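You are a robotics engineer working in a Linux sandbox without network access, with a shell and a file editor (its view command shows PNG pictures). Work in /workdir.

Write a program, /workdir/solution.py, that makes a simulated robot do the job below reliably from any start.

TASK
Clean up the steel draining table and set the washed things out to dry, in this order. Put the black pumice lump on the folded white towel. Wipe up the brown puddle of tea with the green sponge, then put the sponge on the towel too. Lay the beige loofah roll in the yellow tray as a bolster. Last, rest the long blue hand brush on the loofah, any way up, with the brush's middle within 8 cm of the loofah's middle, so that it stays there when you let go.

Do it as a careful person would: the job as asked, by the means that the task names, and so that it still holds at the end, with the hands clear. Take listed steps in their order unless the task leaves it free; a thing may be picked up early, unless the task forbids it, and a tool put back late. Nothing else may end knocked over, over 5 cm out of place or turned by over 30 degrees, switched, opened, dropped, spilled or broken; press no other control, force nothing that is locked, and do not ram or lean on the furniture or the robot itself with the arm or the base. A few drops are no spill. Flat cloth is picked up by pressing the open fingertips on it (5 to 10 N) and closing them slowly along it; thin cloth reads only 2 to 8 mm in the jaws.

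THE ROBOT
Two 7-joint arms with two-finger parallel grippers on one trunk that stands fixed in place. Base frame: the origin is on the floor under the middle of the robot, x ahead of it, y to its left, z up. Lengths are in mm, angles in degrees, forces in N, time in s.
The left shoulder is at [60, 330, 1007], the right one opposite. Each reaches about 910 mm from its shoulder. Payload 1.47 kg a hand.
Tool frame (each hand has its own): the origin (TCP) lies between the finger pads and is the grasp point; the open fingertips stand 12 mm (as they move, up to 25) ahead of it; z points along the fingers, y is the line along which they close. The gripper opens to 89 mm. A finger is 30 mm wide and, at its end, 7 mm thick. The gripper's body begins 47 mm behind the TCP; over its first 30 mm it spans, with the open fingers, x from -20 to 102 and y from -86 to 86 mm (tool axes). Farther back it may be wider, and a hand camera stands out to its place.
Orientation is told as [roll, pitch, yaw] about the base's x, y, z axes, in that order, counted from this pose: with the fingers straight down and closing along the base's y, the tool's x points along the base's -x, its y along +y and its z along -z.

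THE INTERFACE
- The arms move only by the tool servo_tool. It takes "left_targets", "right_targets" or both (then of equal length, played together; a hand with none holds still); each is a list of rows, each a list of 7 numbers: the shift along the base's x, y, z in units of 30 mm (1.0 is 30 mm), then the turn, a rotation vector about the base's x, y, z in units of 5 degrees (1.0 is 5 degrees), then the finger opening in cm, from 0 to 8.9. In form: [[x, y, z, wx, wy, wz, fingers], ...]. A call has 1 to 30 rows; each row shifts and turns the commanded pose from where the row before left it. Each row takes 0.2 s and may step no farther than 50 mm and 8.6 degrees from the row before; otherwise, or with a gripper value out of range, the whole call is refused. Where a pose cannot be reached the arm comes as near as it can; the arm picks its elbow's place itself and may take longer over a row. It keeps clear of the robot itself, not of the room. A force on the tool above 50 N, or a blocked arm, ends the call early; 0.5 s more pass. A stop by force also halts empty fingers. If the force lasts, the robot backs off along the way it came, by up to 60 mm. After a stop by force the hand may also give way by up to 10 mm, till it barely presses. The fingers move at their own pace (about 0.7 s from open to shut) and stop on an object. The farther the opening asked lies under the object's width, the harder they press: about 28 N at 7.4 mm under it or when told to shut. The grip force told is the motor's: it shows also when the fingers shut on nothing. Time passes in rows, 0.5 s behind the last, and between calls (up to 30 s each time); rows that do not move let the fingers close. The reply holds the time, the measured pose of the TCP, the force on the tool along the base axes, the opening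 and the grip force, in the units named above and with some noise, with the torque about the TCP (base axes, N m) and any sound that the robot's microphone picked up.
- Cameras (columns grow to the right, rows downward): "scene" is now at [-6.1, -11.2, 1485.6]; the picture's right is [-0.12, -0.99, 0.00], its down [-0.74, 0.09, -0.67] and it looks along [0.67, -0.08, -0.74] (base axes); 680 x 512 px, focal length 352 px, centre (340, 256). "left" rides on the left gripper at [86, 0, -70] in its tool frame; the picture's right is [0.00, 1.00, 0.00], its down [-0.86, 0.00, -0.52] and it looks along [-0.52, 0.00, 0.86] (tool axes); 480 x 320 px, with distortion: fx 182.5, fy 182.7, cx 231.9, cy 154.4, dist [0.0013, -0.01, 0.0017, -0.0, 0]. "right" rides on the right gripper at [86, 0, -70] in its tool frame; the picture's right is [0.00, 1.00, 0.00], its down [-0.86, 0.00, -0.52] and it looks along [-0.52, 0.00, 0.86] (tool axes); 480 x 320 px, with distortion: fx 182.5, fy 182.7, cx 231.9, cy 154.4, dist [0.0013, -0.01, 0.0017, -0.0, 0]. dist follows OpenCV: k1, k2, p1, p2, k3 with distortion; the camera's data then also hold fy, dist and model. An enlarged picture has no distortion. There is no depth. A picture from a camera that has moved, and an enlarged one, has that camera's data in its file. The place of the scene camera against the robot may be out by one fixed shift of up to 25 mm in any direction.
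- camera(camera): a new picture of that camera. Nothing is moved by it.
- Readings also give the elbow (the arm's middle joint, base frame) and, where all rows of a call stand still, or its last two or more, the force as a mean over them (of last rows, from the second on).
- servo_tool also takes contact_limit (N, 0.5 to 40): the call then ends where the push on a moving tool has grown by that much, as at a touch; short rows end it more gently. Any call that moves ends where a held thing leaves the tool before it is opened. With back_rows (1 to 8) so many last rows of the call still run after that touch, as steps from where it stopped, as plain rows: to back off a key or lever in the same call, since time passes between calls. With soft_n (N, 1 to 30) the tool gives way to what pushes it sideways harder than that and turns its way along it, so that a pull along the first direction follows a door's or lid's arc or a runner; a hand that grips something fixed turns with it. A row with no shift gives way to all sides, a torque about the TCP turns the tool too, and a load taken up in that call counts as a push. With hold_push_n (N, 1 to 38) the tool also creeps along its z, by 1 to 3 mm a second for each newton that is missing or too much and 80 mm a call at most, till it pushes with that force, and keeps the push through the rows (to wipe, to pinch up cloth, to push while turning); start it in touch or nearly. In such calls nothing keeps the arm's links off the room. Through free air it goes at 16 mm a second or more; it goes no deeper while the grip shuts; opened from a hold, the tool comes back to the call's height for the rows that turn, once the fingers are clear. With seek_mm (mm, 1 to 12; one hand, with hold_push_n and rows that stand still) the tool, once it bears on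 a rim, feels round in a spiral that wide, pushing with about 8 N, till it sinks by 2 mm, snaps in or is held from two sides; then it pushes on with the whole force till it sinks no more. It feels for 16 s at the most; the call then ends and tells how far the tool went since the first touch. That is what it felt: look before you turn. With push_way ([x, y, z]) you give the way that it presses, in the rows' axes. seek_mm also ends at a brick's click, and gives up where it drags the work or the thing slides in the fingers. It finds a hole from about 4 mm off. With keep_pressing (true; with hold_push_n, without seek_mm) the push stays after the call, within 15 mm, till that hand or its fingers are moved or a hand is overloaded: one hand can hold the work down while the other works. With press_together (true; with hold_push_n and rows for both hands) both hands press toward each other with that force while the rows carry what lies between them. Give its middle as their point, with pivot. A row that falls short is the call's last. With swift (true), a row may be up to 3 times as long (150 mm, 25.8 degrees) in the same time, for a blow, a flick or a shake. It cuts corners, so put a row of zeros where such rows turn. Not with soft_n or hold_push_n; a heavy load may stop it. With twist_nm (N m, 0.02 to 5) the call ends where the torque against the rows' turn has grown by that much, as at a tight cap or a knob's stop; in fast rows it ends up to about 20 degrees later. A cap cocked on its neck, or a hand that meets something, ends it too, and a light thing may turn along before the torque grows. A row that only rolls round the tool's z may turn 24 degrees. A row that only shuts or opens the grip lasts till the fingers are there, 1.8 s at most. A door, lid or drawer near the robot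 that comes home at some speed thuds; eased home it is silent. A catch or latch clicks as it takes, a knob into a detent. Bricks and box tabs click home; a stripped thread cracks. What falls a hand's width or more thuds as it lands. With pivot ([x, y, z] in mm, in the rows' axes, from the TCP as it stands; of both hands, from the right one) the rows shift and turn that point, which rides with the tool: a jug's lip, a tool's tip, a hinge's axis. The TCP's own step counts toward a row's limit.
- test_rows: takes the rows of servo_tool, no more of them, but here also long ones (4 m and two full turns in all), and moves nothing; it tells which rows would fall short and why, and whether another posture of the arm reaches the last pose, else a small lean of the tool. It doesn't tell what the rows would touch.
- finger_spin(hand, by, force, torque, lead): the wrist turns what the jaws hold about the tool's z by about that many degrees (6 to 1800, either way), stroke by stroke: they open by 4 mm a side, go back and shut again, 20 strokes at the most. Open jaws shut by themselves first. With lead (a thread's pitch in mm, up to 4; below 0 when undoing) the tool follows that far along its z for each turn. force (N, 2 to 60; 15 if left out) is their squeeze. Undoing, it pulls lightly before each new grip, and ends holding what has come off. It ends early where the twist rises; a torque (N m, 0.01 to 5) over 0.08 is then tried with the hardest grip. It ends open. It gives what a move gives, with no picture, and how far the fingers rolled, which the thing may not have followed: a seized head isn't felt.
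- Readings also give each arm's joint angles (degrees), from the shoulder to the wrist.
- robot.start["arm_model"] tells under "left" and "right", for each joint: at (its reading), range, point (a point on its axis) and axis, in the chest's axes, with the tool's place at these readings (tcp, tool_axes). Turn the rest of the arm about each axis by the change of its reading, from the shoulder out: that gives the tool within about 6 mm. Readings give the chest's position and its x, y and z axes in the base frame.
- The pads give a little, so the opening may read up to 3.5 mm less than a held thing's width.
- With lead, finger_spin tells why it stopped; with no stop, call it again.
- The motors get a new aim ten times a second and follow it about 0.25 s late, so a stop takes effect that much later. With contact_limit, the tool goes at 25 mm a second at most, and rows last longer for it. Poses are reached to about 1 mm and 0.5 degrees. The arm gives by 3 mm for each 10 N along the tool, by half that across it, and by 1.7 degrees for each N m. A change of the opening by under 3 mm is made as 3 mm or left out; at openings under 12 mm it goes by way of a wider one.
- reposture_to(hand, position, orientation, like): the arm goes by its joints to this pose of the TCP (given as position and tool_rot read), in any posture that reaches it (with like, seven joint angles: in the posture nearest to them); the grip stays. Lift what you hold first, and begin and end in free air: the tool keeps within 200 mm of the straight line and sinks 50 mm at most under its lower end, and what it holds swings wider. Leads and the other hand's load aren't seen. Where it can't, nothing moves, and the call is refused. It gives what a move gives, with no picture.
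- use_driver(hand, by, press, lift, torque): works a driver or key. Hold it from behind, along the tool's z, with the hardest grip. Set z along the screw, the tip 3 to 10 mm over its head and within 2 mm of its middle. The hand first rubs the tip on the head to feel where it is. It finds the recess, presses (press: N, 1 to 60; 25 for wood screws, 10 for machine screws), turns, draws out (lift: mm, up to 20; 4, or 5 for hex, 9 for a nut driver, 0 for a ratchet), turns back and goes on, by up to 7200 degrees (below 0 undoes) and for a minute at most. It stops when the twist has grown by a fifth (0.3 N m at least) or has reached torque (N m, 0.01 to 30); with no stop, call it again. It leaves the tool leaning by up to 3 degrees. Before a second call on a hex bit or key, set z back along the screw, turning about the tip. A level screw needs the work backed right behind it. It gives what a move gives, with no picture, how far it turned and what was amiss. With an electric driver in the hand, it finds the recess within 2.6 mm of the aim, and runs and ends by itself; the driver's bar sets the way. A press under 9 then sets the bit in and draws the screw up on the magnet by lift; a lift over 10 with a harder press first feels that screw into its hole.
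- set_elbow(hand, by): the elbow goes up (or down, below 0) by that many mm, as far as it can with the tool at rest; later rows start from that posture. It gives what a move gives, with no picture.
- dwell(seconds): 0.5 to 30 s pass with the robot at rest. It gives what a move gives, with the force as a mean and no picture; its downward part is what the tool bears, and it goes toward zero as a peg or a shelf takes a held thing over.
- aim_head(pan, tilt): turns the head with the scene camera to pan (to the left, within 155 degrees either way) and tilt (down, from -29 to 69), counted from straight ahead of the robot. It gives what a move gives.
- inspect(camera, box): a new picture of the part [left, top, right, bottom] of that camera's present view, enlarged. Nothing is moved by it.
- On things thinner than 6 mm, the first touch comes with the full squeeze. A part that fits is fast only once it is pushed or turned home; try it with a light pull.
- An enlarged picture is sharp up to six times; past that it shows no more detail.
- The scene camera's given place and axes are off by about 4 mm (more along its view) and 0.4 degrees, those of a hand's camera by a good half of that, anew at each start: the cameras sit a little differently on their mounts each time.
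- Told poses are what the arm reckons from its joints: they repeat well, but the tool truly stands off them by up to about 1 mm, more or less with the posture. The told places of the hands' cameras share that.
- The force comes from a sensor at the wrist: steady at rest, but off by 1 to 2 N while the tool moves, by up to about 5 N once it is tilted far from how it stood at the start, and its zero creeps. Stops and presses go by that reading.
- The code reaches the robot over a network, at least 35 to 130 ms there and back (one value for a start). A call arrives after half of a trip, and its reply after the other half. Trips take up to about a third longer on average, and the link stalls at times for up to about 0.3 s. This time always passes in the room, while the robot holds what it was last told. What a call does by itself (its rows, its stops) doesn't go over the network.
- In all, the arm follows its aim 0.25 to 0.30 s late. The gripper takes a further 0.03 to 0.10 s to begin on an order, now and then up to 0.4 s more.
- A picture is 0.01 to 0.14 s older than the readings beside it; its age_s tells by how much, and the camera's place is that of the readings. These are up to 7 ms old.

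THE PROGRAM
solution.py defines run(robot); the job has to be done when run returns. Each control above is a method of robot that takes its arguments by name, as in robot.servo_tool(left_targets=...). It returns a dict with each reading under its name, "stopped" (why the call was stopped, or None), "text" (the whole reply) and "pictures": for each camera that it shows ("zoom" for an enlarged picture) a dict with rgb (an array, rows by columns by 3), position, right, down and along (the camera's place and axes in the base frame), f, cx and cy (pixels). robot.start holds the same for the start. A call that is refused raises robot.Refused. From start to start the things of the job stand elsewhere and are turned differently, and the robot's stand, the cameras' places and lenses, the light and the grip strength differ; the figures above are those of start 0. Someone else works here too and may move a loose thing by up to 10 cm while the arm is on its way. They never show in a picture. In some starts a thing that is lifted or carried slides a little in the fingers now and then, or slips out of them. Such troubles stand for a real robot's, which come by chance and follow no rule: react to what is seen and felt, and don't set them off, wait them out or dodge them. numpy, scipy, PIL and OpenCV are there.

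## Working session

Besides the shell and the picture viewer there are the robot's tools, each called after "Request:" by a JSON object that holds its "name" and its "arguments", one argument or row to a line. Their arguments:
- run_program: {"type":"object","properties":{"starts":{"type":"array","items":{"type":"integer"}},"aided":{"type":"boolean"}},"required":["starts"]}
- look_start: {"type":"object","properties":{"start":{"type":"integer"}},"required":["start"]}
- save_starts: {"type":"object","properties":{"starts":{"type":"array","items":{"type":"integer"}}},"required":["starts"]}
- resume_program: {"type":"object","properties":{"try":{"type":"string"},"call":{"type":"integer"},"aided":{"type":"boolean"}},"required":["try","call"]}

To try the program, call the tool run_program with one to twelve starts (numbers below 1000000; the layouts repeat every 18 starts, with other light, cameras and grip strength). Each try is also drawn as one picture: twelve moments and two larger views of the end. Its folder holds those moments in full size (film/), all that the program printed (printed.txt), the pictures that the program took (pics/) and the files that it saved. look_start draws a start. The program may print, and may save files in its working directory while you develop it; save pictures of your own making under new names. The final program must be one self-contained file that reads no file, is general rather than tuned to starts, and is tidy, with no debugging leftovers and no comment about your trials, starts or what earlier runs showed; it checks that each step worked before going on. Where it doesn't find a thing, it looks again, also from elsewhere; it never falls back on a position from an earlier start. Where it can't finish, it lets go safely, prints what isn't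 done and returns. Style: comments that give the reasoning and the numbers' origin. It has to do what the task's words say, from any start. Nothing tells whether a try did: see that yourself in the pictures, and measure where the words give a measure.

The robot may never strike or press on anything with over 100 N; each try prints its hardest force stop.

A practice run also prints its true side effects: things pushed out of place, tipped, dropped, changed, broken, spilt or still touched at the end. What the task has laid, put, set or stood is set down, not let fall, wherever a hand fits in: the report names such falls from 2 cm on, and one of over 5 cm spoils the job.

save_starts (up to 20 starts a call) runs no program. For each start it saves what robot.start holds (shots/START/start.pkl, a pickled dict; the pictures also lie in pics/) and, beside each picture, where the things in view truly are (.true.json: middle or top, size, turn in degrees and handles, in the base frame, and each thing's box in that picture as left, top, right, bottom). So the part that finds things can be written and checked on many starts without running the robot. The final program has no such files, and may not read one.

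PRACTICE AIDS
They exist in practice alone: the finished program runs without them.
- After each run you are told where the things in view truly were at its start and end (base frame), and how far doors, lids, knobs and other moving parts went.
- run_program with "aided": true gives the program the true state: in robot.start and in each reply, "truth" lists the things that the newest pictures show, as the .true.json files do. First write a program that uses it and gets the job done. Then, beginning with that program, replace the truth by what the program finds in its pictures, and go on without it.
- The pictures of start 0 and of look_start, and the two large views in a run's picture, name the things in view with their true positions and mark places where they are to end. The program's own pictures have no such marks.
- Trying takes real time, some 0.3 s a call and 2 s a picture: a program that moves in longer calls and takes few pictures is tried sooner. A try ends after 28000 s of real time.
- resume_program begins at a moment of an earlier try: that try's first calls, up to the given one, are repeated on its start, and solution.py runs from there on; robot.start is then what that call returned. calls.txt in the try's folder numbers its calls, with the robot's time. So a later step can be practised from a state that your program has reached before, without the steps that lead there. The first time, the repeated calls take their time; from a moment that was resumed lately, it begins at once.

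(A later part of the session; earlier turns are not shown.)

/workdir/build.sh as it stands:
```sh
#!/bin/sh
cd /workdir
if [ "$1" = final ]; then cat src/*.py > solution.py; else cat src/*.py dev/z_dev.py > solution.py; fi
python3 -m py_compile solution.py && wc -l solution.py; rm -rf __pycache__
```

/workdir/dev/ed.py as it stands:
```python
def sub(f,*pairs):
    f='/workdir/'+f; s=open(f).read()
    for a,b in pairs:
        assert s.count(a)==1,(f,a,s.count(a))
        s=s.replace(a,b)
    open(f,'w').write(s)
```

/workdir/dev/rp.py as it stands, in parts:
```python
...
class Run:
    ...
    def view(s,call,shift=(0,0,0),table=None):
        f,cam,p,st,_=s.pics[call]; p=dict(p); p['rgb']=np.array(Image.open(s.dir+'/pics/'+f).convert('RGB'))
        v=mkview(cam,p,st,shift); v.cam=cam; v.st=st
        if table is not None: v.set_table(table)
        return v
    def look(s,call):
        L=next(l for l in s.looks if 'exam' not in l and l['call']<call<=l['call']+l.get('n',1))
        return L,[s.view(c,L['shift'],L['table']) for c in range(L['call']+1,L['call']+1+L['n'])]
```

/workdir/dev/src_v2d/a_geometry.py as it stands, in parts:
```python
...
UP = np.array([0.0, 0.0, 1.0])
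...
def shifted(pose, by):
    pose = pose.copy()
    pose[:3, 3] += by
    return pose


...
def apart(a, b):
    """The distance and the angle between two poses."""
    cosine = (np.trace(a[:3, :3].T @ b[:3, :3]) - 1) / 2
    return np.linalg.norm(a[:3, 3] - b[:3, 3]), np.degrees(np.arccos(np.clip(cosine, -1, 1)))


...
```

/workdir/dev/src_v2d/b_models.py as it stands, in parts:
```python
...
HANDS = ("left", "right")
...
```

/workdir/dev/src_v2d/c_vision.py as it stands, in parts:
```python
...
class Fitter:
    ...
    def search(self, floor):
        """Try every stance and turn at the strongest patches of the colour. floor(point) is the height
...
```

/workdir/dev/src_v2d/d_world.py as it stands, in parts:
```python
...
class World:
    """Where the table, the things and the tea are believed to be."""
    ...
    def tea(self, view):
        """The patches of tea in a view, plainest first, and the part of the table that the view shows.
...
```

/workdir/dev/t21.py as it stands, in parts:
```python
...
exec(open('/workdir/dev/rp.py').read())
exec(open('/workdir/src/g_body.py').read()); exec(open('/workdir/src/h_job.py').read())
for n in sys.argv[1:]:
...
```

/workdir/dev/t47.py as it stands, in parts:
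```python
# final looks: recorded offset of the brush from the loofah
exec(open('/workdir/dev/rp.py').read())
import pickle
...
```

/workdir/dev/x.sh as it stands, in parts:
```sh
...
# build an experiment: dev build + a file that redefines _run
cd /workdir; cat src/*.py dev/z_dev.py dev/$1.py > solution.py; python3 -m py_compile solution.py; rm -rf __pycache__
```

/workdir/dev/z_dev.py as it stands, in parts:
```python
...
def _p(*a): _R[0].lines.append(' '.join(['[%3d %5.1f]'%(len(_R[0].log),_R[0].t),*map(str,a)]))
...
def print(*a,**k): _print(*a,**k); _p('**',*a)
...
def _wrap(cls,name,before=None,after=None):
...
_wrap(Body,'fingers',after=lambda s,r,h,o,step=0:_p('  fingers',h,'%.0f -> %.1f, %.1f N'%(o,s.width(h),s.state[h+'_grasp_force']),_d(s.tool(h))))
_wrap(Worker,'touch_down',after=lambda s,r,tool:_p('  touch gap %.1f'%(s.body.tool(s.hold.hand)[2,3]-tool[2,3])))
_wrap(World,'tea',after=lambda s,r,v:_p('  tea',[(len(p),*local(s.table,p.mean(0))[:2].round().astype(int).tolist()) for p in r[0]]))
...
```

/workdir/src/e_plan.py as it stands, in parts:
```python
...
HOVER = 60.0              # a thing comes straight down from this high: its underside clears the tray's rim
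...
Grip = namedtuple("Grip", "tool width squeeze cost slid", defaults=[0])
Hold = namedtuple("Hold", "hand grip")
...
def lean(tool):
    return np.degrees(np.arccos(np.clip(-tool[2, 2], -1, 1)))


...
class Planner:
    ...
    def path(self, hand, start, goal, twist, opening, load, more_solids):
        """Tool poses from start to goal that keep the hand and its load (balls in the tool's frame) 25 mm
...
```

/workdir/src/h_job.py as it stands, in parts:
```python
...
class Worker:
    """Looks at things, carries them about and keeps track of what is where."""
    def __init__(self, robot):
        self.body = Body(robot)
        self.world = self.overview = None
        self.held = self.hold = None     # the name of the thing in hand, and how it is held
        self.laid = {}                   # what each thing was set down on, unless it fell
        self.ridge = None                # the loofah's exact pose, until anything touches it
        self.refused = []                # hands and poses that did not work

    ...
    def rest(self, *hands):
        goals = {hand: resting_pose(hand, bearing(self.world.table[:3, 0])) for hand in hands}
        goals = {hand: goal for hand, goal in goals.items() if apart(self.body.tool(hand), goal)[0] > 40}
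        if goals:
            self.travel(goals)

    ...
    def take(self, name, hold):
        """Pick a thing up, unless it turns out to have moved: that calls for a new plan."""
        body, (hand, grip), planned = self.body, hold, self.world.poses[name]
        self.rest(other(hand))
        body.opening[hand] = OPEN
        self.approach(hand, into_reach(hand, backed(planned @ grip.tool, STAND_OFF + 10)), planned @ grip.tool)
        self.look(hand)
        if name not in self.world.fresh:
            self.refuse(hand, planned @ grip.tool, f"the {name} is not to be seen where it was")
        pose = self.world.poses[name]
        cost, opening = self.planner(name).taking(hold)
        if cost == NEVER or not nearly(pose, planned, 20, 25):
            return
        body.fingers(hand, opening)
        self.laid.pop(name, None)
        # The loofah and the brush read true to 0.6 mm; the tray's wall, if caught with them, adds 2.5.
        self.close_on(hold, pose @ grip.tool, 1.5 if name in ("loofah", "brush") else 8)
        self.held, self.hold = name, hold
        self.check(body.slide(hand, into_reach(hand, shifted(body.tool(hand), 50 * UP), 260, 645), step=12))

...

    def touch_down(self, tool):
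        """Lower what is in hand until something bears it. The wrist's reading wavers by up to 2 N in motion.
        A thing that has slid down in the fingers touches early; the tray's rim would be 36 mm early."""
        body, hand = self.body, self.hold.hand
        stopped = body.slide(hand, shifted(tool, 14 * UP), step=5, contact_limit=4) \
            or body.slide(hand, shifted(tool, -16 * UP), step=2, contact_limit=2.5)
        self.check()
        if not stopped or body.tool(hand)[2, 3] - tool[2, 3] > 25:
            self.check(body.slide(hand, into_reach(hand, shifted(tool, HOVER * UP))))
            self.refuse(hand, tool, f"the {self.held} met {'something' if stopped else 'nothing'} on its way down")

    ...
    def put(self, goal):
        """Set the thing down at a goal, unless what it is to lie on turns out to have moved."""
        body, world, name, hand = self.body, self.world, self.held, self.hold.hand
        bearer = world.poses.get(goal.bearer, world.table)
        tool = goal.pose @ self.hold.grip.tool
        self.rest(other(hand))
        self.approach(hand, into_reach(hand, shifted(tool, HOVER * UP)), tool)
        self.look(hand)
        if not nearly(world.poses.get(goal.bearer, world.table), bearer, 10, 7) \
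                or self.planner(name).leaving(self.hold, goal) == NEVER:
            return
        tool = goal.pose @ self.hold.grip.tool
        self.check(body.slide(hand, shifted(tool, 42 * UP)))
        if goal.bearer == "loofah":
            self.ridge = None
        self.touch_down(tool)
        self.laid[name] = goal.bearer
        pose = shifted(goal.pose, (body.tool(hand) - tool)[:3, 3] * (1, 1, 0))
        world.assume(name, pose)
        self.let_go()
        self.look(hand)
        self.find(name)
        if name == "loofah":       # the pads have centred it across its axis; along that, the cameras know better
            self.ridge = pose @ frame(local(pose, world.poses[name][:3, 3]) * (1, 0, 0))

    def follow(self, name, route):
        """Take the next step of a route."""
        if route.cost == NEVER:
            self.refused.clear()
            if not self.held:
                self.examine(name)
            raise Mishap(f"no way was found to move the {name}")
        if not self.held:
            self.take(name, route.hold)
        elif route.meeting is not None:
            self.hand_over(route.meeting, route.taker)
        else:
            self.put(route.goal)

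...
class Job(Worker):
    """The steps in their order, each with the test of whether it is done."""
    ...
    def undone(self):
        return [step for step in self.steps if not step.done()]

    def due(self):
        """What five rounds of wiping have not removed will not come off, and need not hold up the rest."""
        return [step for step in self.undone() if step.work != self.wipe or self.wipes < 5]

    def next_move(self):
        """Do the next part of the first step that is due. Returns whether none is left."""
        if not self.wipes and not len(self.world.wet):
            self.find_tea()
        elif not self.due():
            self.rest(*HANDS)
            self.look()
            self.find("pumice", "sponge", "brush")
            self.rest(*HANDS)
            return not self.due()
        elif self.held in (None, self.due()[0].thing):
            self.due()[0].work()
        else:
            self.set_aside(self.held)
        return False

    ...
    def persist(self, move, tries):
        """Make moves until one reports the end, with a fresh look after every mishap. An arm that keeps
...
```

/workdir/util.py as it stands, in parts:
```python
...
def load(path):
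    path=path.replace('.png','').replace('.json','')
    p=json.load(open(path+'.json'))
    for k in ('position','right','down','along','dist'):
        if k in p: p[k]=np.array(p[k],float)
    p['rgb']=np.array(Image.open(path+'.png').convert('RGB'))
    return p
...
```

Request:
{"name": "resume_program", "arguments": {
  "try": "057_start36036",
  "call": 30,
  "aided": true
}}

```text
start 36036: the program ran to its end; ended at 67 s after 8 calls; force stops 0; side effects: pumice is still touched; picture: runs/059_start36036/film.png
truly, at the start (base frame, mm): pumice lump middle [646.0, 326.0, 874.0], turned 147.0 degrees; folded hand towel middle [666.0, -302.0, 887.0], turned -88.0 degrees; sponge middle [500.0, -120.0, 876.0]; loofah middle [719.0, 180.0, 891.0], turned 180.0 degrees; pocket finds tray inside top [735.0, 31.0, 864.0], turned -20.0 degrees; hand brush middle [830.0, -120.0, 899.0], turned 180.0 degrees; dosing cup middle [565.0, 250.0, 888.0], turned 180.0 degrees
truly, at the end (base frame, mm): pumice lump middle [506.0, 128.0, 896.0], turned 155.0 degrees; folded hand towel middle [666.0, -302.0, 887.0], turned -88.0 degrees; sponge middle [500.0, -120.0, 876.0]; loofah middle [719.0, 180.0, 891.0], turned 180.0 degrees; pocket finds tray inside top [735.0, 31.0, 864.0], turned -20.0 degrees; hand brush middle [830.0, -120.0, 899.0], turned 180.0 degrees; dosing cup middle [565.0, 250.0, 888.0], turned 180.0 degrees; pocket finds tray middle [735.0, 31.0, 880.0], turned -20.0 degrees; sensor soap dispenser middle [860.0, 230.0, 938.0], turned -90.0 degrees; sensor soap dispenser pump rod middle [885.0, 230.0, 1026.0], slid to -0.0 (shut 0.0, open 13.0); laundry soap middle [895.0, -10.0, 878.0], turned -90.0 degrees
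truly, parts that move: sensor soap dispenser pump rod slides from 0 (shut) to 13 (open) mm: -0 at the start, -0 to -0 on the way, -0 at the end; tap spout turns from 0 (shut) to 60 (open) degrees: 0 at the start, 0 to 0 on the way, 0 at the end; cold tap turns from 0 (shut) to 85 (open) degrees: -0 at the start, -0 to -0 on the way, -0 at the end
start t 53.8 pos [503.3, 130.7, 926.0] rot [0.1, 0.1, 150.2] F [0.2, 0.1, 0.1] w 34.0 22.7 j [25.0, 5.4, -0.9, 117.5, 0.3, 57.0, -5.8] | None
down 5 4 t 55.8 pos [502.8, 130.7, 911.5] rot [0.1, 0.2, 150.2] F [-0.3, -0.2, 0.3] w 34.0 22.3 j [24.9, 6.3, -0.7, 118.9, 0.2, 54.6, -5.8] | stopped in row 7 (left hand): the force on the tool changed by as much as was asked; the commanded pose now lies on the row's line, as far along as the tool got
up t 56.8 pos [503.7, 130.8, 926.3] rot [-0.2, -0.2, 150.2] F [0.1, -0.1, 0.0] w 34.0 28.1 j [24.9, 5.7, -0.7, 117.1, -0.2, 57.5, -5.4] | None
down 5 4 t 59.0 pos [503.8, 131.2, 909.1] rot [0.1, 0.4, 150.2] F [0.2, -0.5, 0.2] w 34.0 27.1 j [24.6, 6.5, -0.6, 119.2, 0.3, 54.0, -5.9] | stopped in row 8 (left hand): the force on the tool changed by as much as was asked; the commanded pose now lies on the row's line, as far along as the tool got
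up t 59.9 pos [502.5, 130.5, 925.8] rot [0.1, 0.2, 150.3] F [-0.1, 0.0, -0.1] w 33.6 27.7 j [24.7, 5.3, -0.5, 117.7, 0.2, 56.9, -5.7] | None
down 5 6 t 62.1 pos [503.1, 130.1, 909.1] rot [0.1, 0.2, 150.3] F [0.0, 0.1, 0.2] w 33.6 26.8 j [24.6, 6.6, -0.4, 119.1, 0.2, 54.2, -5.6] | stopped in row 8 (left hand): the force on the tool changed by as much as was asked; the commanded pose now lies on the row's line, as far along as the tool got
up t 62.9 pos [503.2, 131.7, 925.5] rot [0.3, -0.4, 149.8] F [-0.3, -0.2, -0.3] w 33.6 27.3 j [24.4, 5.7, -0.4, 117.1, 0.4, 57.6, -6.4] | None
down 2 2.5 t 66.0 pos [503.1, 130.3, 909.1] rot [0.1, 0.1, 150.3] F [-0.3, 0.0, 0.4] w 33.6 27.1 j [24.4, 6.6, -0.2, 119.0, 0.2, 54.3, -5.7] | stopped in row 12 (left hand): the force on the tool changed by as much as was asked; the commanded pose now lies on the row's line, as far along as the tool got
up t 66.9 pos [503.4, 130.5, 926.4] rot [0.1, 0.2, 150.2] F [0.3, -0.2, 0.1] w 33.6 27.2 j [24.3, 5.4, -0.2, 117.5, 0.2, 57.0, -5.7] | None
```

```bash
cd /workdir; python3 - <<'EOF'
import cv2,numpy as np
d='runs/057_start36036/pics/'
ims=[cv2.imread(d+n) for n in ('024_left.png','035_left.png','041_left.png')]
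z=cv2.imread(d+'034_zoom.png'); z=cv2.resize(z,(480,320))
cv2.imwrite('v/a.png',np.vstack([np.hstack(ims[:2]),np.hstack([ims[2],z])]))
EOF
grep -h "pumice" runs/04[4-9]*/trace.txt runs/05*/trace.txt | grep route | grep -o "[LR]\[x[-0-9]* w[0-9]* lean[0-9]*" | awk '{print $2,$3}' | sort | uniq -c | sort -k2 | tr '\n' ';'
```

```text
     32 w39 lean0;     86 w39 lean12;     18 w39 lean15;     84 w39 lean22;      8 w39 lean32;     20 w46 lean12;     10 w46 lean15;     78 w46 lean22;     12 w46 lean32;      1 w52 lean;     15 w52 lean0;      1 w57 lean;     25 w57 lean0;      4 w60 lean0;
```

View /workdir/v/a.png

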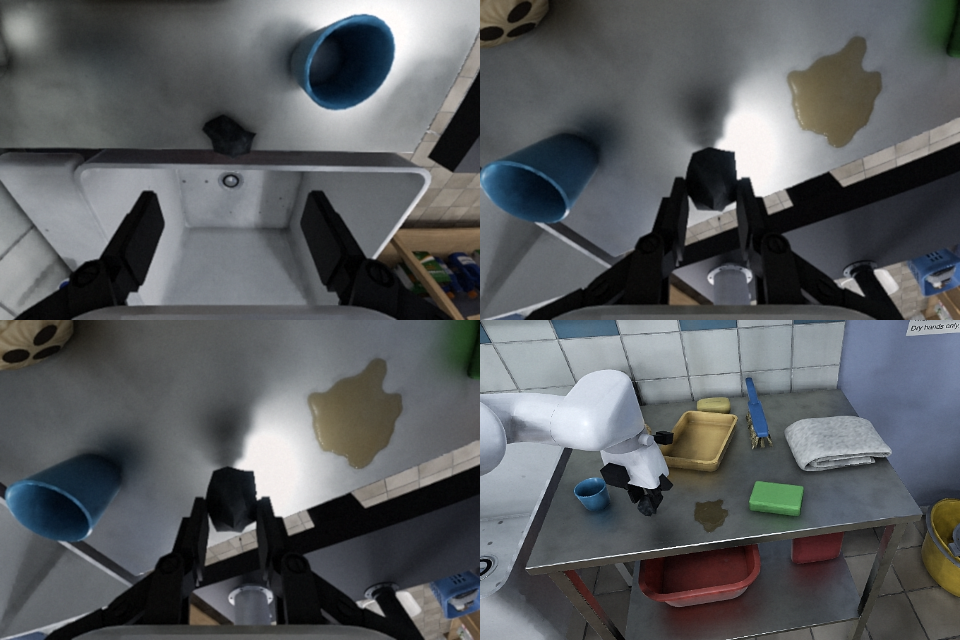

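```bash
cd /workdir; cat > solution.py <<'EOF'
def run(robot):
    s = robot.start
    print('pos', s['left_position'], 'rot', s['left_tool_rot'], 'F', s['left_wrist_force'], 'w', s['left_opening'], s['left_grasp_force'])
EOF
python3 - <<'EOF'
import glob,re
for f in sorted(glob.glob('/workdir/runs/0[3-5]*/trace.txt')):
    L=open(f).read().split('\n'); w=None
    for i,l in enumerate(L):
        m=re.search(r'route pumice \S+ ([LR])\[x\S+ w(\d+) lean(\d+)',l)
        if m: w=int(m.group(2))
        m=re.search(r'fingers \w+ 25 -> ([\d.]+)',l)
        if m and w and (w>50 or abs(float(m.group(1))-w)>9):
            nxt=next((x for x in L[i:] if 'touch gap' in x or '**' in x),'')
            print(f.split('/')[-2],w,m.group(1),nxt[12:70])
EOF
```

```text
035_start0 52 59.6   touch gap -0.0
035_start13 52 39.2 ** Trying again: the pumice slipped out of the right hand.
035_start13 52 50.8 ** Trying again: the pumice slipped out of the right hand.
035_start5 52 46.4 ** Trying again: the pumice slipped out of the right hand.
035_start5 52 46.0 ** Trying again: the pumice slipped out of the right hand.
035_start5 52 43.3 ** Trying again: the pumice slipped out of the right hand.
041_start36 57 59.1   touch gap 1.2
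041_start41 57 59.6   touch gap 0.6
044_start72 57 59.6   touch gap -0.0
044_start77 52 46.4   touch gap 0.2
044_start85 52 51.8   touch gap 0.1
045_start11011 57 53.2   touch gap 0.9
045_start7007 52 59.5   touch gap 0.9
046_start100 39 48.3 ** Trying again: the right hand got no proper hold.
046_start105 60 57.6   touch gap 1.6
050_start108 57 59.2 ** INJECTED wrong belief of towel by 75
050_start113 57 59.6   touch gap -1.0
058_start25025 57 59.5   touch gap -0.4
058_start36036 57 59.2   touch gap 0.5
```

Request:
{"name": "resume_program", "arguments": {
  "try": "057_start36036",
  "call": 24,
  "aided": true
}}

```text
start 36036: the program ran to its end; ended at 44 s after 0 calls; force stops 0; side effects: pumice is still touched; picture: runs/060_start36036/film.png
truly, at the start (base frame, mm): pumice lump middle [646.0, 326.0, 874.0], turned 147.0 degrees; folded hand towel middle [666.0, -302.0, 887.0], turned -88.0 degrees; sponge middle [500.0, -120.0, 876.0]; loofah middle [719.0, 180.0, 891.0], turned 180.0 degrees; pocket finds tray inside top [735.0, 31.0, 864.0], turned -20.0 degrees; hand brush middle [830.0, -120.0, 899.0], turned 180.0 degrees; dosing cup middle [565.0, 250.0, 888.0], turned 180.0 degrees
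truly, at the end (base frame, mm): pumice lump middle [645.0, 326.0, 874.0], turned 145.0 degrees; folded hand towel middle [666.0, -302.0, 887.0], turned -88.0 degrees; sponge middle [500.0, -120.0, 876.0]; loofah middle [719.0, 180.0, 891.0], turned 180.0 degrees; pocket finds tray inside top [735.0, 31.0, 864.0], turned -20.0 degrees; hand brush middle [830.0, -120.0, 899.0], turned 180.0 degrees; dosing cup middle [565.0, 250.0, 888.0], turned 180.0 degrees; sensor soap dispenser middle [860.0, 230.0, 938.0], turned -90.0 degrees; sensor soap dispenser pump rod middle [885.0, 230.0, 1026.0], slid to -0.0 (shut 0.0, open 13.0); pocket finds tray middle [735.0, 31.0, 880.0], turned -20.0 degrees; cold tap middle [913.0, 586.0, 931.0], turned to -0.0 degrees (shut 0.0, open 85.0); laundry soap middle [895.0, -10.0, 878.0], turned -90.0 degrees; tap spout middle [835.0, 650.0, 1130.0], turned to 0.0 degrees (shut 0.0, open 60.0)
truly, parts that move: sensor soap dispenser pump rod slides from 0 (shut) to 13 (open) mm: -0 at the start, -0 to -0 on the way, -0 at the end; tap spout turns from 0 (shut) to 60 (open) degrees: 0 at the start, 0 to 0 on the way, 0 at the end; cold tap turns from 0 (shut) to 85 (open) degrees: -0 at the start, -0 to -0 on the way, -0 at the end
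pos [644.2, 325.9, 883.9] rot [0.0, 0.1, 94.5] F [-0.2, 0.1, 0.0] w 58.8 27.8
```

```bash
cd /workdir; python3 - <<'EOF'
import sys
sys.path.insert(0,'/workdir/dev')
from ed import sub
sub('src/h_job.py',
('''        self.laid = {}                   # what each''','''        self.askew = False               # whether it may sit otherwise in the fingers, and needs a new grip
        self.laid = {}                   # what each'''),
('''        self.held, self.hold = name, hold
''','''        self.held, self.hold, self.askew = name, hold, False
'''),
('''    def touch_down(self, tool):
        """Lower what is in hand until something bears it. The wrist's reading wavers by up to 2 N in motion.
        A thing that has slid down in the fingers touches early; the tray's rim would be 36 mm early."""
''','''    def touch_down(self, tool, early=25):
        """Lower what is in hand until something bears it. The wrist's reading wavers by up to 2 N in motion.
        A thing that has slid down in the fingers touches a little early. The tray's rim would be 36 mm early,
        and so would a thing that has swung end down: the force does not tell these apart."""
'''),
('''tool[2, 3] > 25:
''','''tool[2, 3] > early:
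            self.askew = True
'''),
('''        self.touch_down(tool)
        self.laid[name]''','''        self.touch_down(tool, HOVER if goal.bearer == "table" else 25)      # bare steel has no rim
        self.laid[name]'''),
('''            self.refused.clear()
            if not self.held:''','''            self.refused.clear()
            self.askew = False
            if not self.held:'''),
('''        elif self.held in (None, self.due()[0].thing):
''','''        elif not self.held or self.held == self.due()[0].thing and not self.askew:
'''))
sub('dev/z_dev.py',("after=lambda s,r,tool:_p('  touch gap","after=lambda s,r,tool,early=0:_p('  touch gap"))
EOF
awk 'length>120' src/*.py; cat dev/x.sh; cat dev/e45.py; sed -n 1,12p runs/058_start25025/trace.txt | cut -c1-200
```

```text
#!/bin/sh
# build an experiment: dev build + a file that redefines _run
cd /workdir; cat src/*.py dev/z_dev.py dev/$1.py > solution.py; python3 -m py_compile solution.py; rm -rf __pycache__

# the brush is dropped once beside the tray or set down 8 mm off the ridge, to exercise laying the loofah afresh
_run0=_run; _once=[True]; _ol=on_loofah
def on_loofah(loofah): return _ol(loofah@frame((0,8,0)) if _once[0] and _J[0].held=='brush' else loofah)
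_J=[None]
_wrap(Job,'__init__',after=lambda s,r,robot:_J.__setitem__(0,s))
def _lg(s,r):
    if s.laid.get('brush')=='loofah' and _once[0]: _once[0]=False; print('INJECTED brush 8 mm off the ridge')
_wrap(Worker,'let_go',after=_lg)
[  7  10.7]   see 1 spo(10,-6,0|-2) cup(12,4,-0|0) bru(15,-5,0|0) tra soa(912,40,878)90 dis(874,284,938)1 tow(7,-9,0|-2) loo(15,3,-0|-1) pum(6,4,0|0)
[ 12  18.8]   see 3 spo cup bru tra soa(17,0,0|3) dis(11,5,0|1) tow(-2,-7,0|-2) loo pum(6,1,0|0)
[ 16  28.0]   see 1 spo cup(4,5,-0|0) bru(6,-3,0|0) tra soa(17,0,0|3) dis(11,5,0|1) tow(-2,-7,0|-2) loo pum(6,1,0|0)
[ 16  28.0]   tea [(1137, -202, 47)]
[ 16  28.0] route pumice 9.3 L[x-3 w57 lean0 st453 tw-66 b104] table L[x-3 w57 lean0 st433 tw-38 b104] (517,142,874)
[ 20  35.0]   see 2 spo cup bru(6,-3,0|0) tra soa?(17,0,0|3) dis(11,5,0|1) tow(-2,-7,0|-2) loo(-10,-0,-0|1) pum
[ 21  38.0]   fingers left 81 -> 80.6, 0.0 N (562,235,985)
[ 24  45.0]   fingers left 25 -> 59.5, 27.7 N (556,235,883)
[ 25  47.2] route pumice 7.6 L[x-3 w57 lean0 st448 tw-66 b104] table L[x-3 w57 lean0 st433 tw-38 b104] (517,142,874)
[ 28  49.6]   see 2 spo cup bru(6,-3,0|0) tra soa?(17,0,0|3) dis?(11,5,0|1) tow(-2,-7,0|-2) loo?(-10,-0,-0|1) pum#(0,2,-1|0)
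[ 31  57.1]   touch gap -0.4
[ 32  59.5]   fingers left 77 -> 77.4, 0.1 N (514,143,883)
```

```bash
cd /workdir; ./build.sh; python3 - <<'EOF'
import pickle,numpy as np
exec(open('/workdir/dev/rp.py').read())
R=pickle.load(open('/workdir/runs/058_start36036/rec.pkl','rb'))
L=[l for l in R['looks'] if l['held']=='pumice'][0]
g=L['hold'][1]
open('/workdir/dev/e47.py','w').write('''
# go on from a moment with the pumice in the left hand
def _run(robot):
    job=Job(robot); b=job.body; b.head_shift=np.array(%r); b.opening['left']=25.
    job.overview=b.view('scene'); job.world=World(np.array(%r)); job.world.poses={k:np.array(v) for k,v in %r.items()}
    job.world.wet=job.world.tea(job.view('scene'))[0][0]
    job.held,job.hold='pumice',Hold('left',Grip(np.array(%r),*%r))
    job.look('left')
    job.persist(lambda: job.next_move() or job.steps[0].done(),20); job.rest(*HANDS); print([s.words for s in job.undone()])
'''%(L['shift'].tolist(),L['table'].tolist(),{k:v.tolist() for k,v in L['poses'].items()},g[0].tolist(),[float(x) for x in g[1:]]))
open('/workdir/dev/e46.py','w').write('''
# the first hold of each thing touches down 30 mm early
_first={'pumice','sponge','loofah','brush'}; _td=Worker.touch_down
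def _td2(s,tool,*a):
    if s.held in _first: _p('INJECTED early touch',s.held); tool=shifted(tool,-30*UP)
    return _td(s,tool,*a)
Worker.touch_down=_td2
_wrap(Worker,'let_go',before=lambda s:_first.discard(s.held))
''')
EOF
dev/x.sh e47
```

```text
1968 solution.py
```

Request:
{"name": "resume_program", "arguments": {
  "try": "057_start36036",
  "call": 27,
  "aided": true
}}

```text
start 36036: the program ran to its end; ended at 137 s after 53 calls; force stops 0; side effects: none; picture: runs/061_start36036/film.png
truly, at the start (base frame, mm): pumice lump middle [646.0, 326.0, 874.0], turned 147.0 degrees; folded hand towel middle [666.0, -302.0, 887.0], turned -88.0 degrees; sponge middle [500.0, -120.0, 876.0]; loofah middle [719.0, 180.0, 891.0], turned 180.0 degrees; pocket finds tray inside top [735.0, 31.0, 864.0], turned -20.0 degrees; hand brush middle [830.0, -120.0, 899.0], turned 180.0 degrees; dosing cup middle [565.0, 250.0, 888.0], turned 180.0 degrees
truly, at the end (base frame, mm): pumice lump middle [666.0, -345.0, 929.0], turned 145.0 degrees; folded hand towel middle [666.0, -302.0, 887.0], turned -88.0 degrees; sponge middle [500.0, -120.0, 876.0]; loofah middle [719.0, 180.0, 891.0], turned 180.0 degrees; pocket finds tray inside top [735.0, 31.0, 864.0], turned -20.0 degrees; hand brush middle [830.0, -120.0, 899.0], turned 180.0 degrees; dosing cup middle [565.0, 250.0, 888.0], turned 180.0 degrees
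truly, parts that move: sensor soap dispenser pump rod slides from 0 (shut) to 13 (open) mm: -0 at the start, -0 to -0 on the way, -0 at the end; cold tap turns from 0 (shut) to 85 (open) degrees: -0 at the start, -0 to -0 on the way, -0 at the end; tap spout turns from 0 (shut) to 60 (open) degrees: 0 at the start, 0 to 0 on the way, 0 at the end; sensor soap dispenser power button slides from 0 (shut) to 3 (open) mm: -0 at the start, -0 to -0 on the way, -0 at the end
['wipe up the tea', 'put the sponge on the towel', 'lay the loofah in the tray', 'rest the brush on the loofah']
cpu 12 s, sim 137 s, 53 calls
```

```bash
cd /workdir; cut -c1-170 runs/061_start36036/trace.txt | grep -v " see "; dev/x.sh e46
```

```text
[  2   0.0]   tea [(1111, -196, 49)]
[  4   0.0] route pumice 7.4 L[x-3 w57 lean0 st447 tw-6 b111] table L[x-3 w57 lean0 st444 tw-32 b104] (507,93,874)
[ 10  63.2]   touch gap 0.5
[ 11  65.5]   fingers left 77 -> 77.1, 0.1 N (504,94,884)
[ 14  68.1] route pumice 0.5 R[x-3 w39 lean0 st553 tw-60 b102] towel R[x-3 w39 lean0 st557 tw16 b107] (666,-344,928)
[ 28  90.8] route pumice 0.5 R[x-3 w39 lean0 st555 tw-60 b102] towel R[x-3 w39 lean0 st562 tw-28 b106] (666,-344,928)
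[ 35 101.6]   fingers right 73 -> 72.8, 0.1 N (504,96,986)
[ 38 107.9]   fingers right 25 -> 39.2, 28.3 N (505,96,886)
[ 39 110.2] route pumice 0.2 R[x-3 w39 lean0 st554 tw-59 b102] towel R[x-3 w39 lean0 st562 tw-28 b106] (666,-344,928)
[ 47 124.0]   touch gap 1.4
[ 48 127.4]   fingers right 76 -> 76.4, 0.0 N (668,-345,941)
[ 53 136.6] ** ['wipe up the tea', 'put the sponge on the towel', 'lay the loofah in the tray', 'rest the brush on the loofah']
[ 53 136.6] ** cpu 12 s, sim 137 s, 53 calls
```

Request:
{"name": "run_program", "arguments": {
  "starts": [125,128,131,136],
  "aided": true
}}

```text
start 125: the program ran to its end; ended at 512 s after 275 calls; force stops 0; side effects: none; picture: runs/062_start125/film.png
truly, at the start (base frame, mm): pumice lump middle [544.0, 224.0, 874.0], turned -15.0 degrees; folded hand towel middle [584.0, -192.0, 887.0], turned -9.0 degrees; sponge middle [500.0, -20.0, 876.0]; loofah middle [674.0, 338.0, 891.0], turned 118.0 degrees; pocket finds tray inside top [678.0, 130.0, 864.0], turned -90.0 degrees; hand brush middle [799.0, -20.0, 899.0], turned 180.0 degrees; dosing cup middle [534.0, 350.0, 888.0], turned 180.0 degrees
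truly, at the end (base frame, mm): pumice lump middle [536.0, -176.0, 929.0], turned -48.0 degrees; folded hand towel middle [584.0, -192.0, 887.0], turned -9.0 degrees; sponge middle [631.0, -192.0, 931.0]; loofah middle [681.0, 131.0, 895.0], turned 89.0 degrees; pocket finds tray inside top [678.0, 130.0, 864.0], turned -90.0 degrees; hand brush middle [680.0, 100.0, 954.0], turned 90.0 degrees; dosing cup middle [534.0, 350.0, 888.0], turned 180.0 degrees
truly, parts that move: sensor soap dispenser power button slides from 0 (shut) to 3 (open) mm: -0 at the start, -0 to -0 on the way, -0 at the end; sensor soap dispenser pump rod slides from 0 (shut) to 13 (open) mm: -0 at the start, -0 to -0 on the way, -0 at the end; cold tap turns from 0 (shut) to 85 (open) degrees: -0 at the start, -0 to -0 on the way, -0 at the end; tap spout turns from 0 (shut) to 60 (open) degrees: 0 at the start, 0 to 0 on the way, 0 at the end
Trying again: the pumice met something on its way down.
Trying again: the sponge met something on its way down.
Trying again: the loofah met something on its way down.
Trying again: the brush met something on its way down.
All done.
cpu 95 s, sim 512 s, 275 calls

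start 128: the program ran to its end; ended at 581 s after 309 calls; force stops 0; side effects: none; picture: runs/062_start128/film.png
truly, at the start (base frame, mm): pumice lump middle [560.0, 173.0, 874.0], turned 102.0 degrees; folded hand towel middle [741.0, -306.0, 887.0], turned -21.0 degrees; sponge middle [500.0, -120.0, 876.0]; loofah middle [685.0, 183.0, 891.0], turned 175.0 degrees; pocket finds tray inside top [713.0, 18.0, 864.0], turned -5.0 degrees; hand brush middle [788.0, -129.0, 899.0], turned 1.0 degrees
truly, at the end (base frame, mm): pumice lump middle [699.0, -291.0, 929.0], turned -3.0 degrees; folded hand towel middle [741.0, -306.0, 887.0], turned -21.0 degrees; sponge middle [786.0, -324.0, 931.0]; loofah middle [712.0, 15.0, 895.0], turned 175.0 degrees; hand brush middle [742.0, 11.0, 954.0], turned 175.0 degrees; dosing cup middle [563.0, 250.0, 888.0], turned 180.0 degrees
truly, parts that move: sensor soap dispenser power button slides from 0 (shut) to 3 (open) mm: -0 at the start, -0 to -0 on the way, -0 at the end; sensor soap dispenser pump rod slides from 0 (shut) to 13 (open) mm: -0 at the start, -0 to -0 on the way, -0 at the end
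Trying again: the pumice met something on its way down.
Trying again: the sponge met something on its way down.
Trying again: the loofah met something on its way down.
Trying again: the brush met something on its way down.
All done.
cpu 96 s, sim 581 s, 309 calls

start 131: the program ran to its end; ended at 512 s after 274 calls; force stops 0; side effects: none; picture: runs/062_start131/film.png
truly, at the start (base frame, mm): pumice lump middle [560.0, 232.0, 874.0], turned -18.0 degrees; folded hand towel middle [611.0, -250.0, 887.0], turned 180.0 degrees; sponge middle [500.0, -70.0, 876.0]; loofah middle [711.0, 230.0, 891.0], turned 180.0 degrees; pocket finds tray inside top [736.0, 67.0, 864.0], turned 1.0 degrees; hand brush middle [831.0, -101.0, 899.0], turned -172.0 degrees; dosing cup middle [557.0, 300.0, 888.0], turned 180.0 degrees
truly, at the end (base frame, mm): pumice lump middle [653.0, -251.0, 929.0], turned 11.0 degrees; folded hand towel middle [611.0, -250.0, 887.0], turned 180.0 degrees; sponge middle [560.0, -253.0, 931.0]; loofah middle [738.0, 67.0, 895.0], turned -179.0 degrees; hand brush middle [769.0, 68.0, 954.0], turned -179.0 degrees; dosing cup middle [557.0, 300.0, 888.0], turned 180.0 degrees
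truly, parts that move: sensor soap dispenser power button slides from 0 (shut) to 3 (open) mm: -0 at the start, -0 to -0 on the way, -0 at the end; sensor soap dispenser pump rod slides from 0 (shut) to 13 (open) mm: -0 at the start, -0 to -0 on the way, -0 at the end
Trying again: the sponge met something on its way down.
Trying again: the loofah met something on its way down.
Trying again: the brush met something on its way down.
All done.
cpu 83 s, sim 512 s, 274 calls

start 136: the program ran to its end; ended at 583 s after 307 calls; force stops 0; side effects: none; picture: runs/062_start136/film.png
truly, at the start (base frame, mm): pumice lump middle [569.0, -54.0, 874.0], turned 132.0 degrees; folded hand towel middle [243.0, -549.0, 887.0], turned -130.0 degrees; sponge middle [340.0, -368.0, 876.0]; loofah middle [713.0, -245.0, 891.0], turned 11.0 degrees; pocket finds tray inside top [538.0, -354.0, 864.0], turned -141.0 degrees; hand brush middle [497.0, -713.0, 899.0], turned 90.0 degrees; dosing cup middle [640.0, -145.0, 888.0], turned 135.0 degrees; pocket finds tray middle [538.0, -354.0, 880.0], turned -141.0 degrees
truly, at the end (base frame, mm): pumice lump middle [219.0, -588.0, 929.0], turned -59.0 degrees; folded hand towel middle [243.0, -549.0, 887.0], turned -130.0 degrees; sponge middle [277.0, -511.0, 931.0]; loofah middle [536.0, -354.0, 895.0], turned 38.0 degrees; pocket finds tray inside top [538.0, -354.0, 864.0], turned -141.0 degrees; hand brush middle [513.0, -373.0, 954.0], turned 38.0 degrees
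truly, parts that move: sensor soap dispenser power button slides from 0 (shut) to 3 (open) mm: -0 at the start, -0 to -0 on the way, -0 at the end; sensor soap dispenser pump rod slides from 0 (shut) to 13 (open) mm: -0 at the start, -0 to -0 on the way, -0 at the end; cold tap turns from 0 (shut) to 85 (open) degrees: -0 at the start, -0 to -0 on the way, -0 at the end
Trying again: the pumice met something on its way down.
Trying again: the sponge met something on its way down.
Trying again: the loofah met something on its way down.
Trying again: the brush met something on its way down.
All done.
cpu 116 s, sim 583 s, 307 calls
```

```bash
cd /workdir; python3 - <<'EOF'
import pickle
R=pickle.load(open('runs/061_start36036/rec.pkl','rb'))
s=R['start']; print(s['time_s'],s['left_position'],s['left_opening'],s['left_grasp_force'])
for n,kw,k in R['log'][:11]:
    if 'left_opening' in k: print(n,k['time_s'],k['left_position'],k['left_opening'],k['left_grasp_force'],(k.get('stopped') or '')[:40])
EOF
dev/x.sh e47
```

```text
50.7 [501.6, 131.0, 942.7] 58.8 28.1
servo_tool 55.4 [503.9, 93.7, 944.0] 58.8 28.3 
servo_tool 58.0 [504.8, 94.4, 925.5] 58.8 27.4 
servo_tool 60.5 [503.6, 94.0, 897.0] 58.8 28.1 
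servo_tool 63.2 [503.6, 93.6, 883.9] 58.8 27.4 stopped in row 11 (left hand): the force
servo_tool 65.5 [503.5, 93.6, 883.8] 77.1 0.1 
```

Request:
{"name": "resume_program", "arguments": {
  "try": "057_start36036",
  "call": 32,
  "aided": true
}}

```text
start 36036: the program ran to its end; ended at 124 s after 43 calls; force stops 0; side effects: none; picture: runs/063_start36036/film.png
truly, at the start (base frame, mm): pumice lump middle [646.0, 326.0, 874.0], turned 147.0 degrees; folded hand towel middle [666.0, -302.0, 887.0], turned -88.0 degrees; sponge middle [500.0, -120.0, 876.0]; loofah middle [719.0, 180.0, 891.0], turned 180.0 degrees; pocket finds tray inside top [735.0, 31.0, 864.0], turned -20.0 degrees; hand brush middle [830.0, -120.0, 899.0], turned 180.0 degrees; dosing cup middle [565.0, 250.0, 888.0], turned 180.0 degrees
truly, at the end (base frame, mm): pumice lump middle [665.0, -343.0, 929.0], turned -179.0 degrees; folded hand towel middle [666.0, -302.0, 887.0], turned -88.0 degrees; sponge middle [500.0, -120.0, 876.0]; loofah middle [719.0, 180.0, 891.0], turned 180.0 degrees; pocket finds tray inside top [735.0, 31.0, 864.0], turned -20.0 degrees; hand brush middle [830.0, -120.0, 899.0], turned 180.0 degrees; dosing cup middle [565.0, 250.0, 888.0], turned 180.0 degrees
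truly, parts that move: sensor soap dispenser pump rod slides from 0 (shut) to 13 (open) mm: -0 at the start, -0 to -0 on the way, -0 at the end
['wipe up the tea', 'put the sponge on the towel', 'lay the loofah in the tray', 'rest the brush on the loofah']
cpu 11 s, sim 124 s, 43 calls
```

```bash
cd /workdir; cut -c1-170 runs/063_start36036/trace.txt
```

```text
[  2   0.0]   tea [(1047, -196, 49)]
[  4   0.0]   see 2 spo cup bru tra soa(9,-3,0|-14) dis?(862,230,938)1 tow(-0,6,0|-2) loo? pum#(0,3,21|0)
[  4   0.0] route pumice 7.4 L[x-3 w57 lean0 st448 tw-6 b111] table L[x-3 w57 lean0 st428 tw-7 b104] (507,133,874)
[  7  60.0]   see 2 spo cup bru tra soa(9,-3,0|-14) dis? tow(-0,6,0|-2) loo? pum#(1,3,21|0)
[  9  64.8]   touch gap 25.7
[ 10  67.8]   fingers left 77 -> 76.9, 0.0 N (504,132,909)
[ 13  70.5]   see 2 spo cup bru tra soa(9,-3,0|-14) dis? tow(-0,6,0|-2) loo? pum->[504, 127, 874]
[ 13  70.5] route pumice 0.8 R[x-6 w46 lean12 st547 tw-62 b96] towel R[x-6 w46 lean12 st501 tw6 b96] (666,-344,928)
[ 24  87.3]   see 2 spo cup(1,6,-0|0) bru? tra? soa?(9,-3,0|-14) dis? tow?(-0,6,0|-2) loo? pum
[ 25  89.8]   fingers right 80 -> 79.9, 0.1 N (477,134,985)
[ 28  96.3]   fingers right 25 -> 38.4, 27.8 N (502,128,888)
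[ 29  98.6] route pumice 0.0 R[x-6 w46 lean12 st548 tw-61 b96] towel R[x-6 w46 lean12 st501 tw6 b96] (666,-344,928)
[ 34 104.4]   see 2 spo cup(1,6,-0|0) bru tra soa(9,-3,0|-14) dis tow(-0,6,0|-2) loo pum#(1,-2,0|0)
[ 37 112.4]   touch gap 1.6
[ 38 115.3]   fingers right 76 -> 76.4, 0.1 N (661,-342,943)
[ 41 118.0]   see 2 spo cup(1,6,-0|0) bru tra soa(9,-3,0|-14) dis tow(-0,6,0|-2) loo pum(7,-4,-1|0)->[665, -343, 929]
[ 43 124.3] ** ['wipe up the tea', 'put the sponge on the towel', 'lay the loofah in the tray', 'rest the brush on the loofah']
[ 43 124.3] ** cpu 11 s, sim 124 s, 43 calls
```

```bash
cd /workdir; ./build.sh final; md5sum solution.py; cp solution.py dev/final_v4.py
```

```text
1874 solution.py
646dc626e413913574db5641e263ba30  solution.py
```

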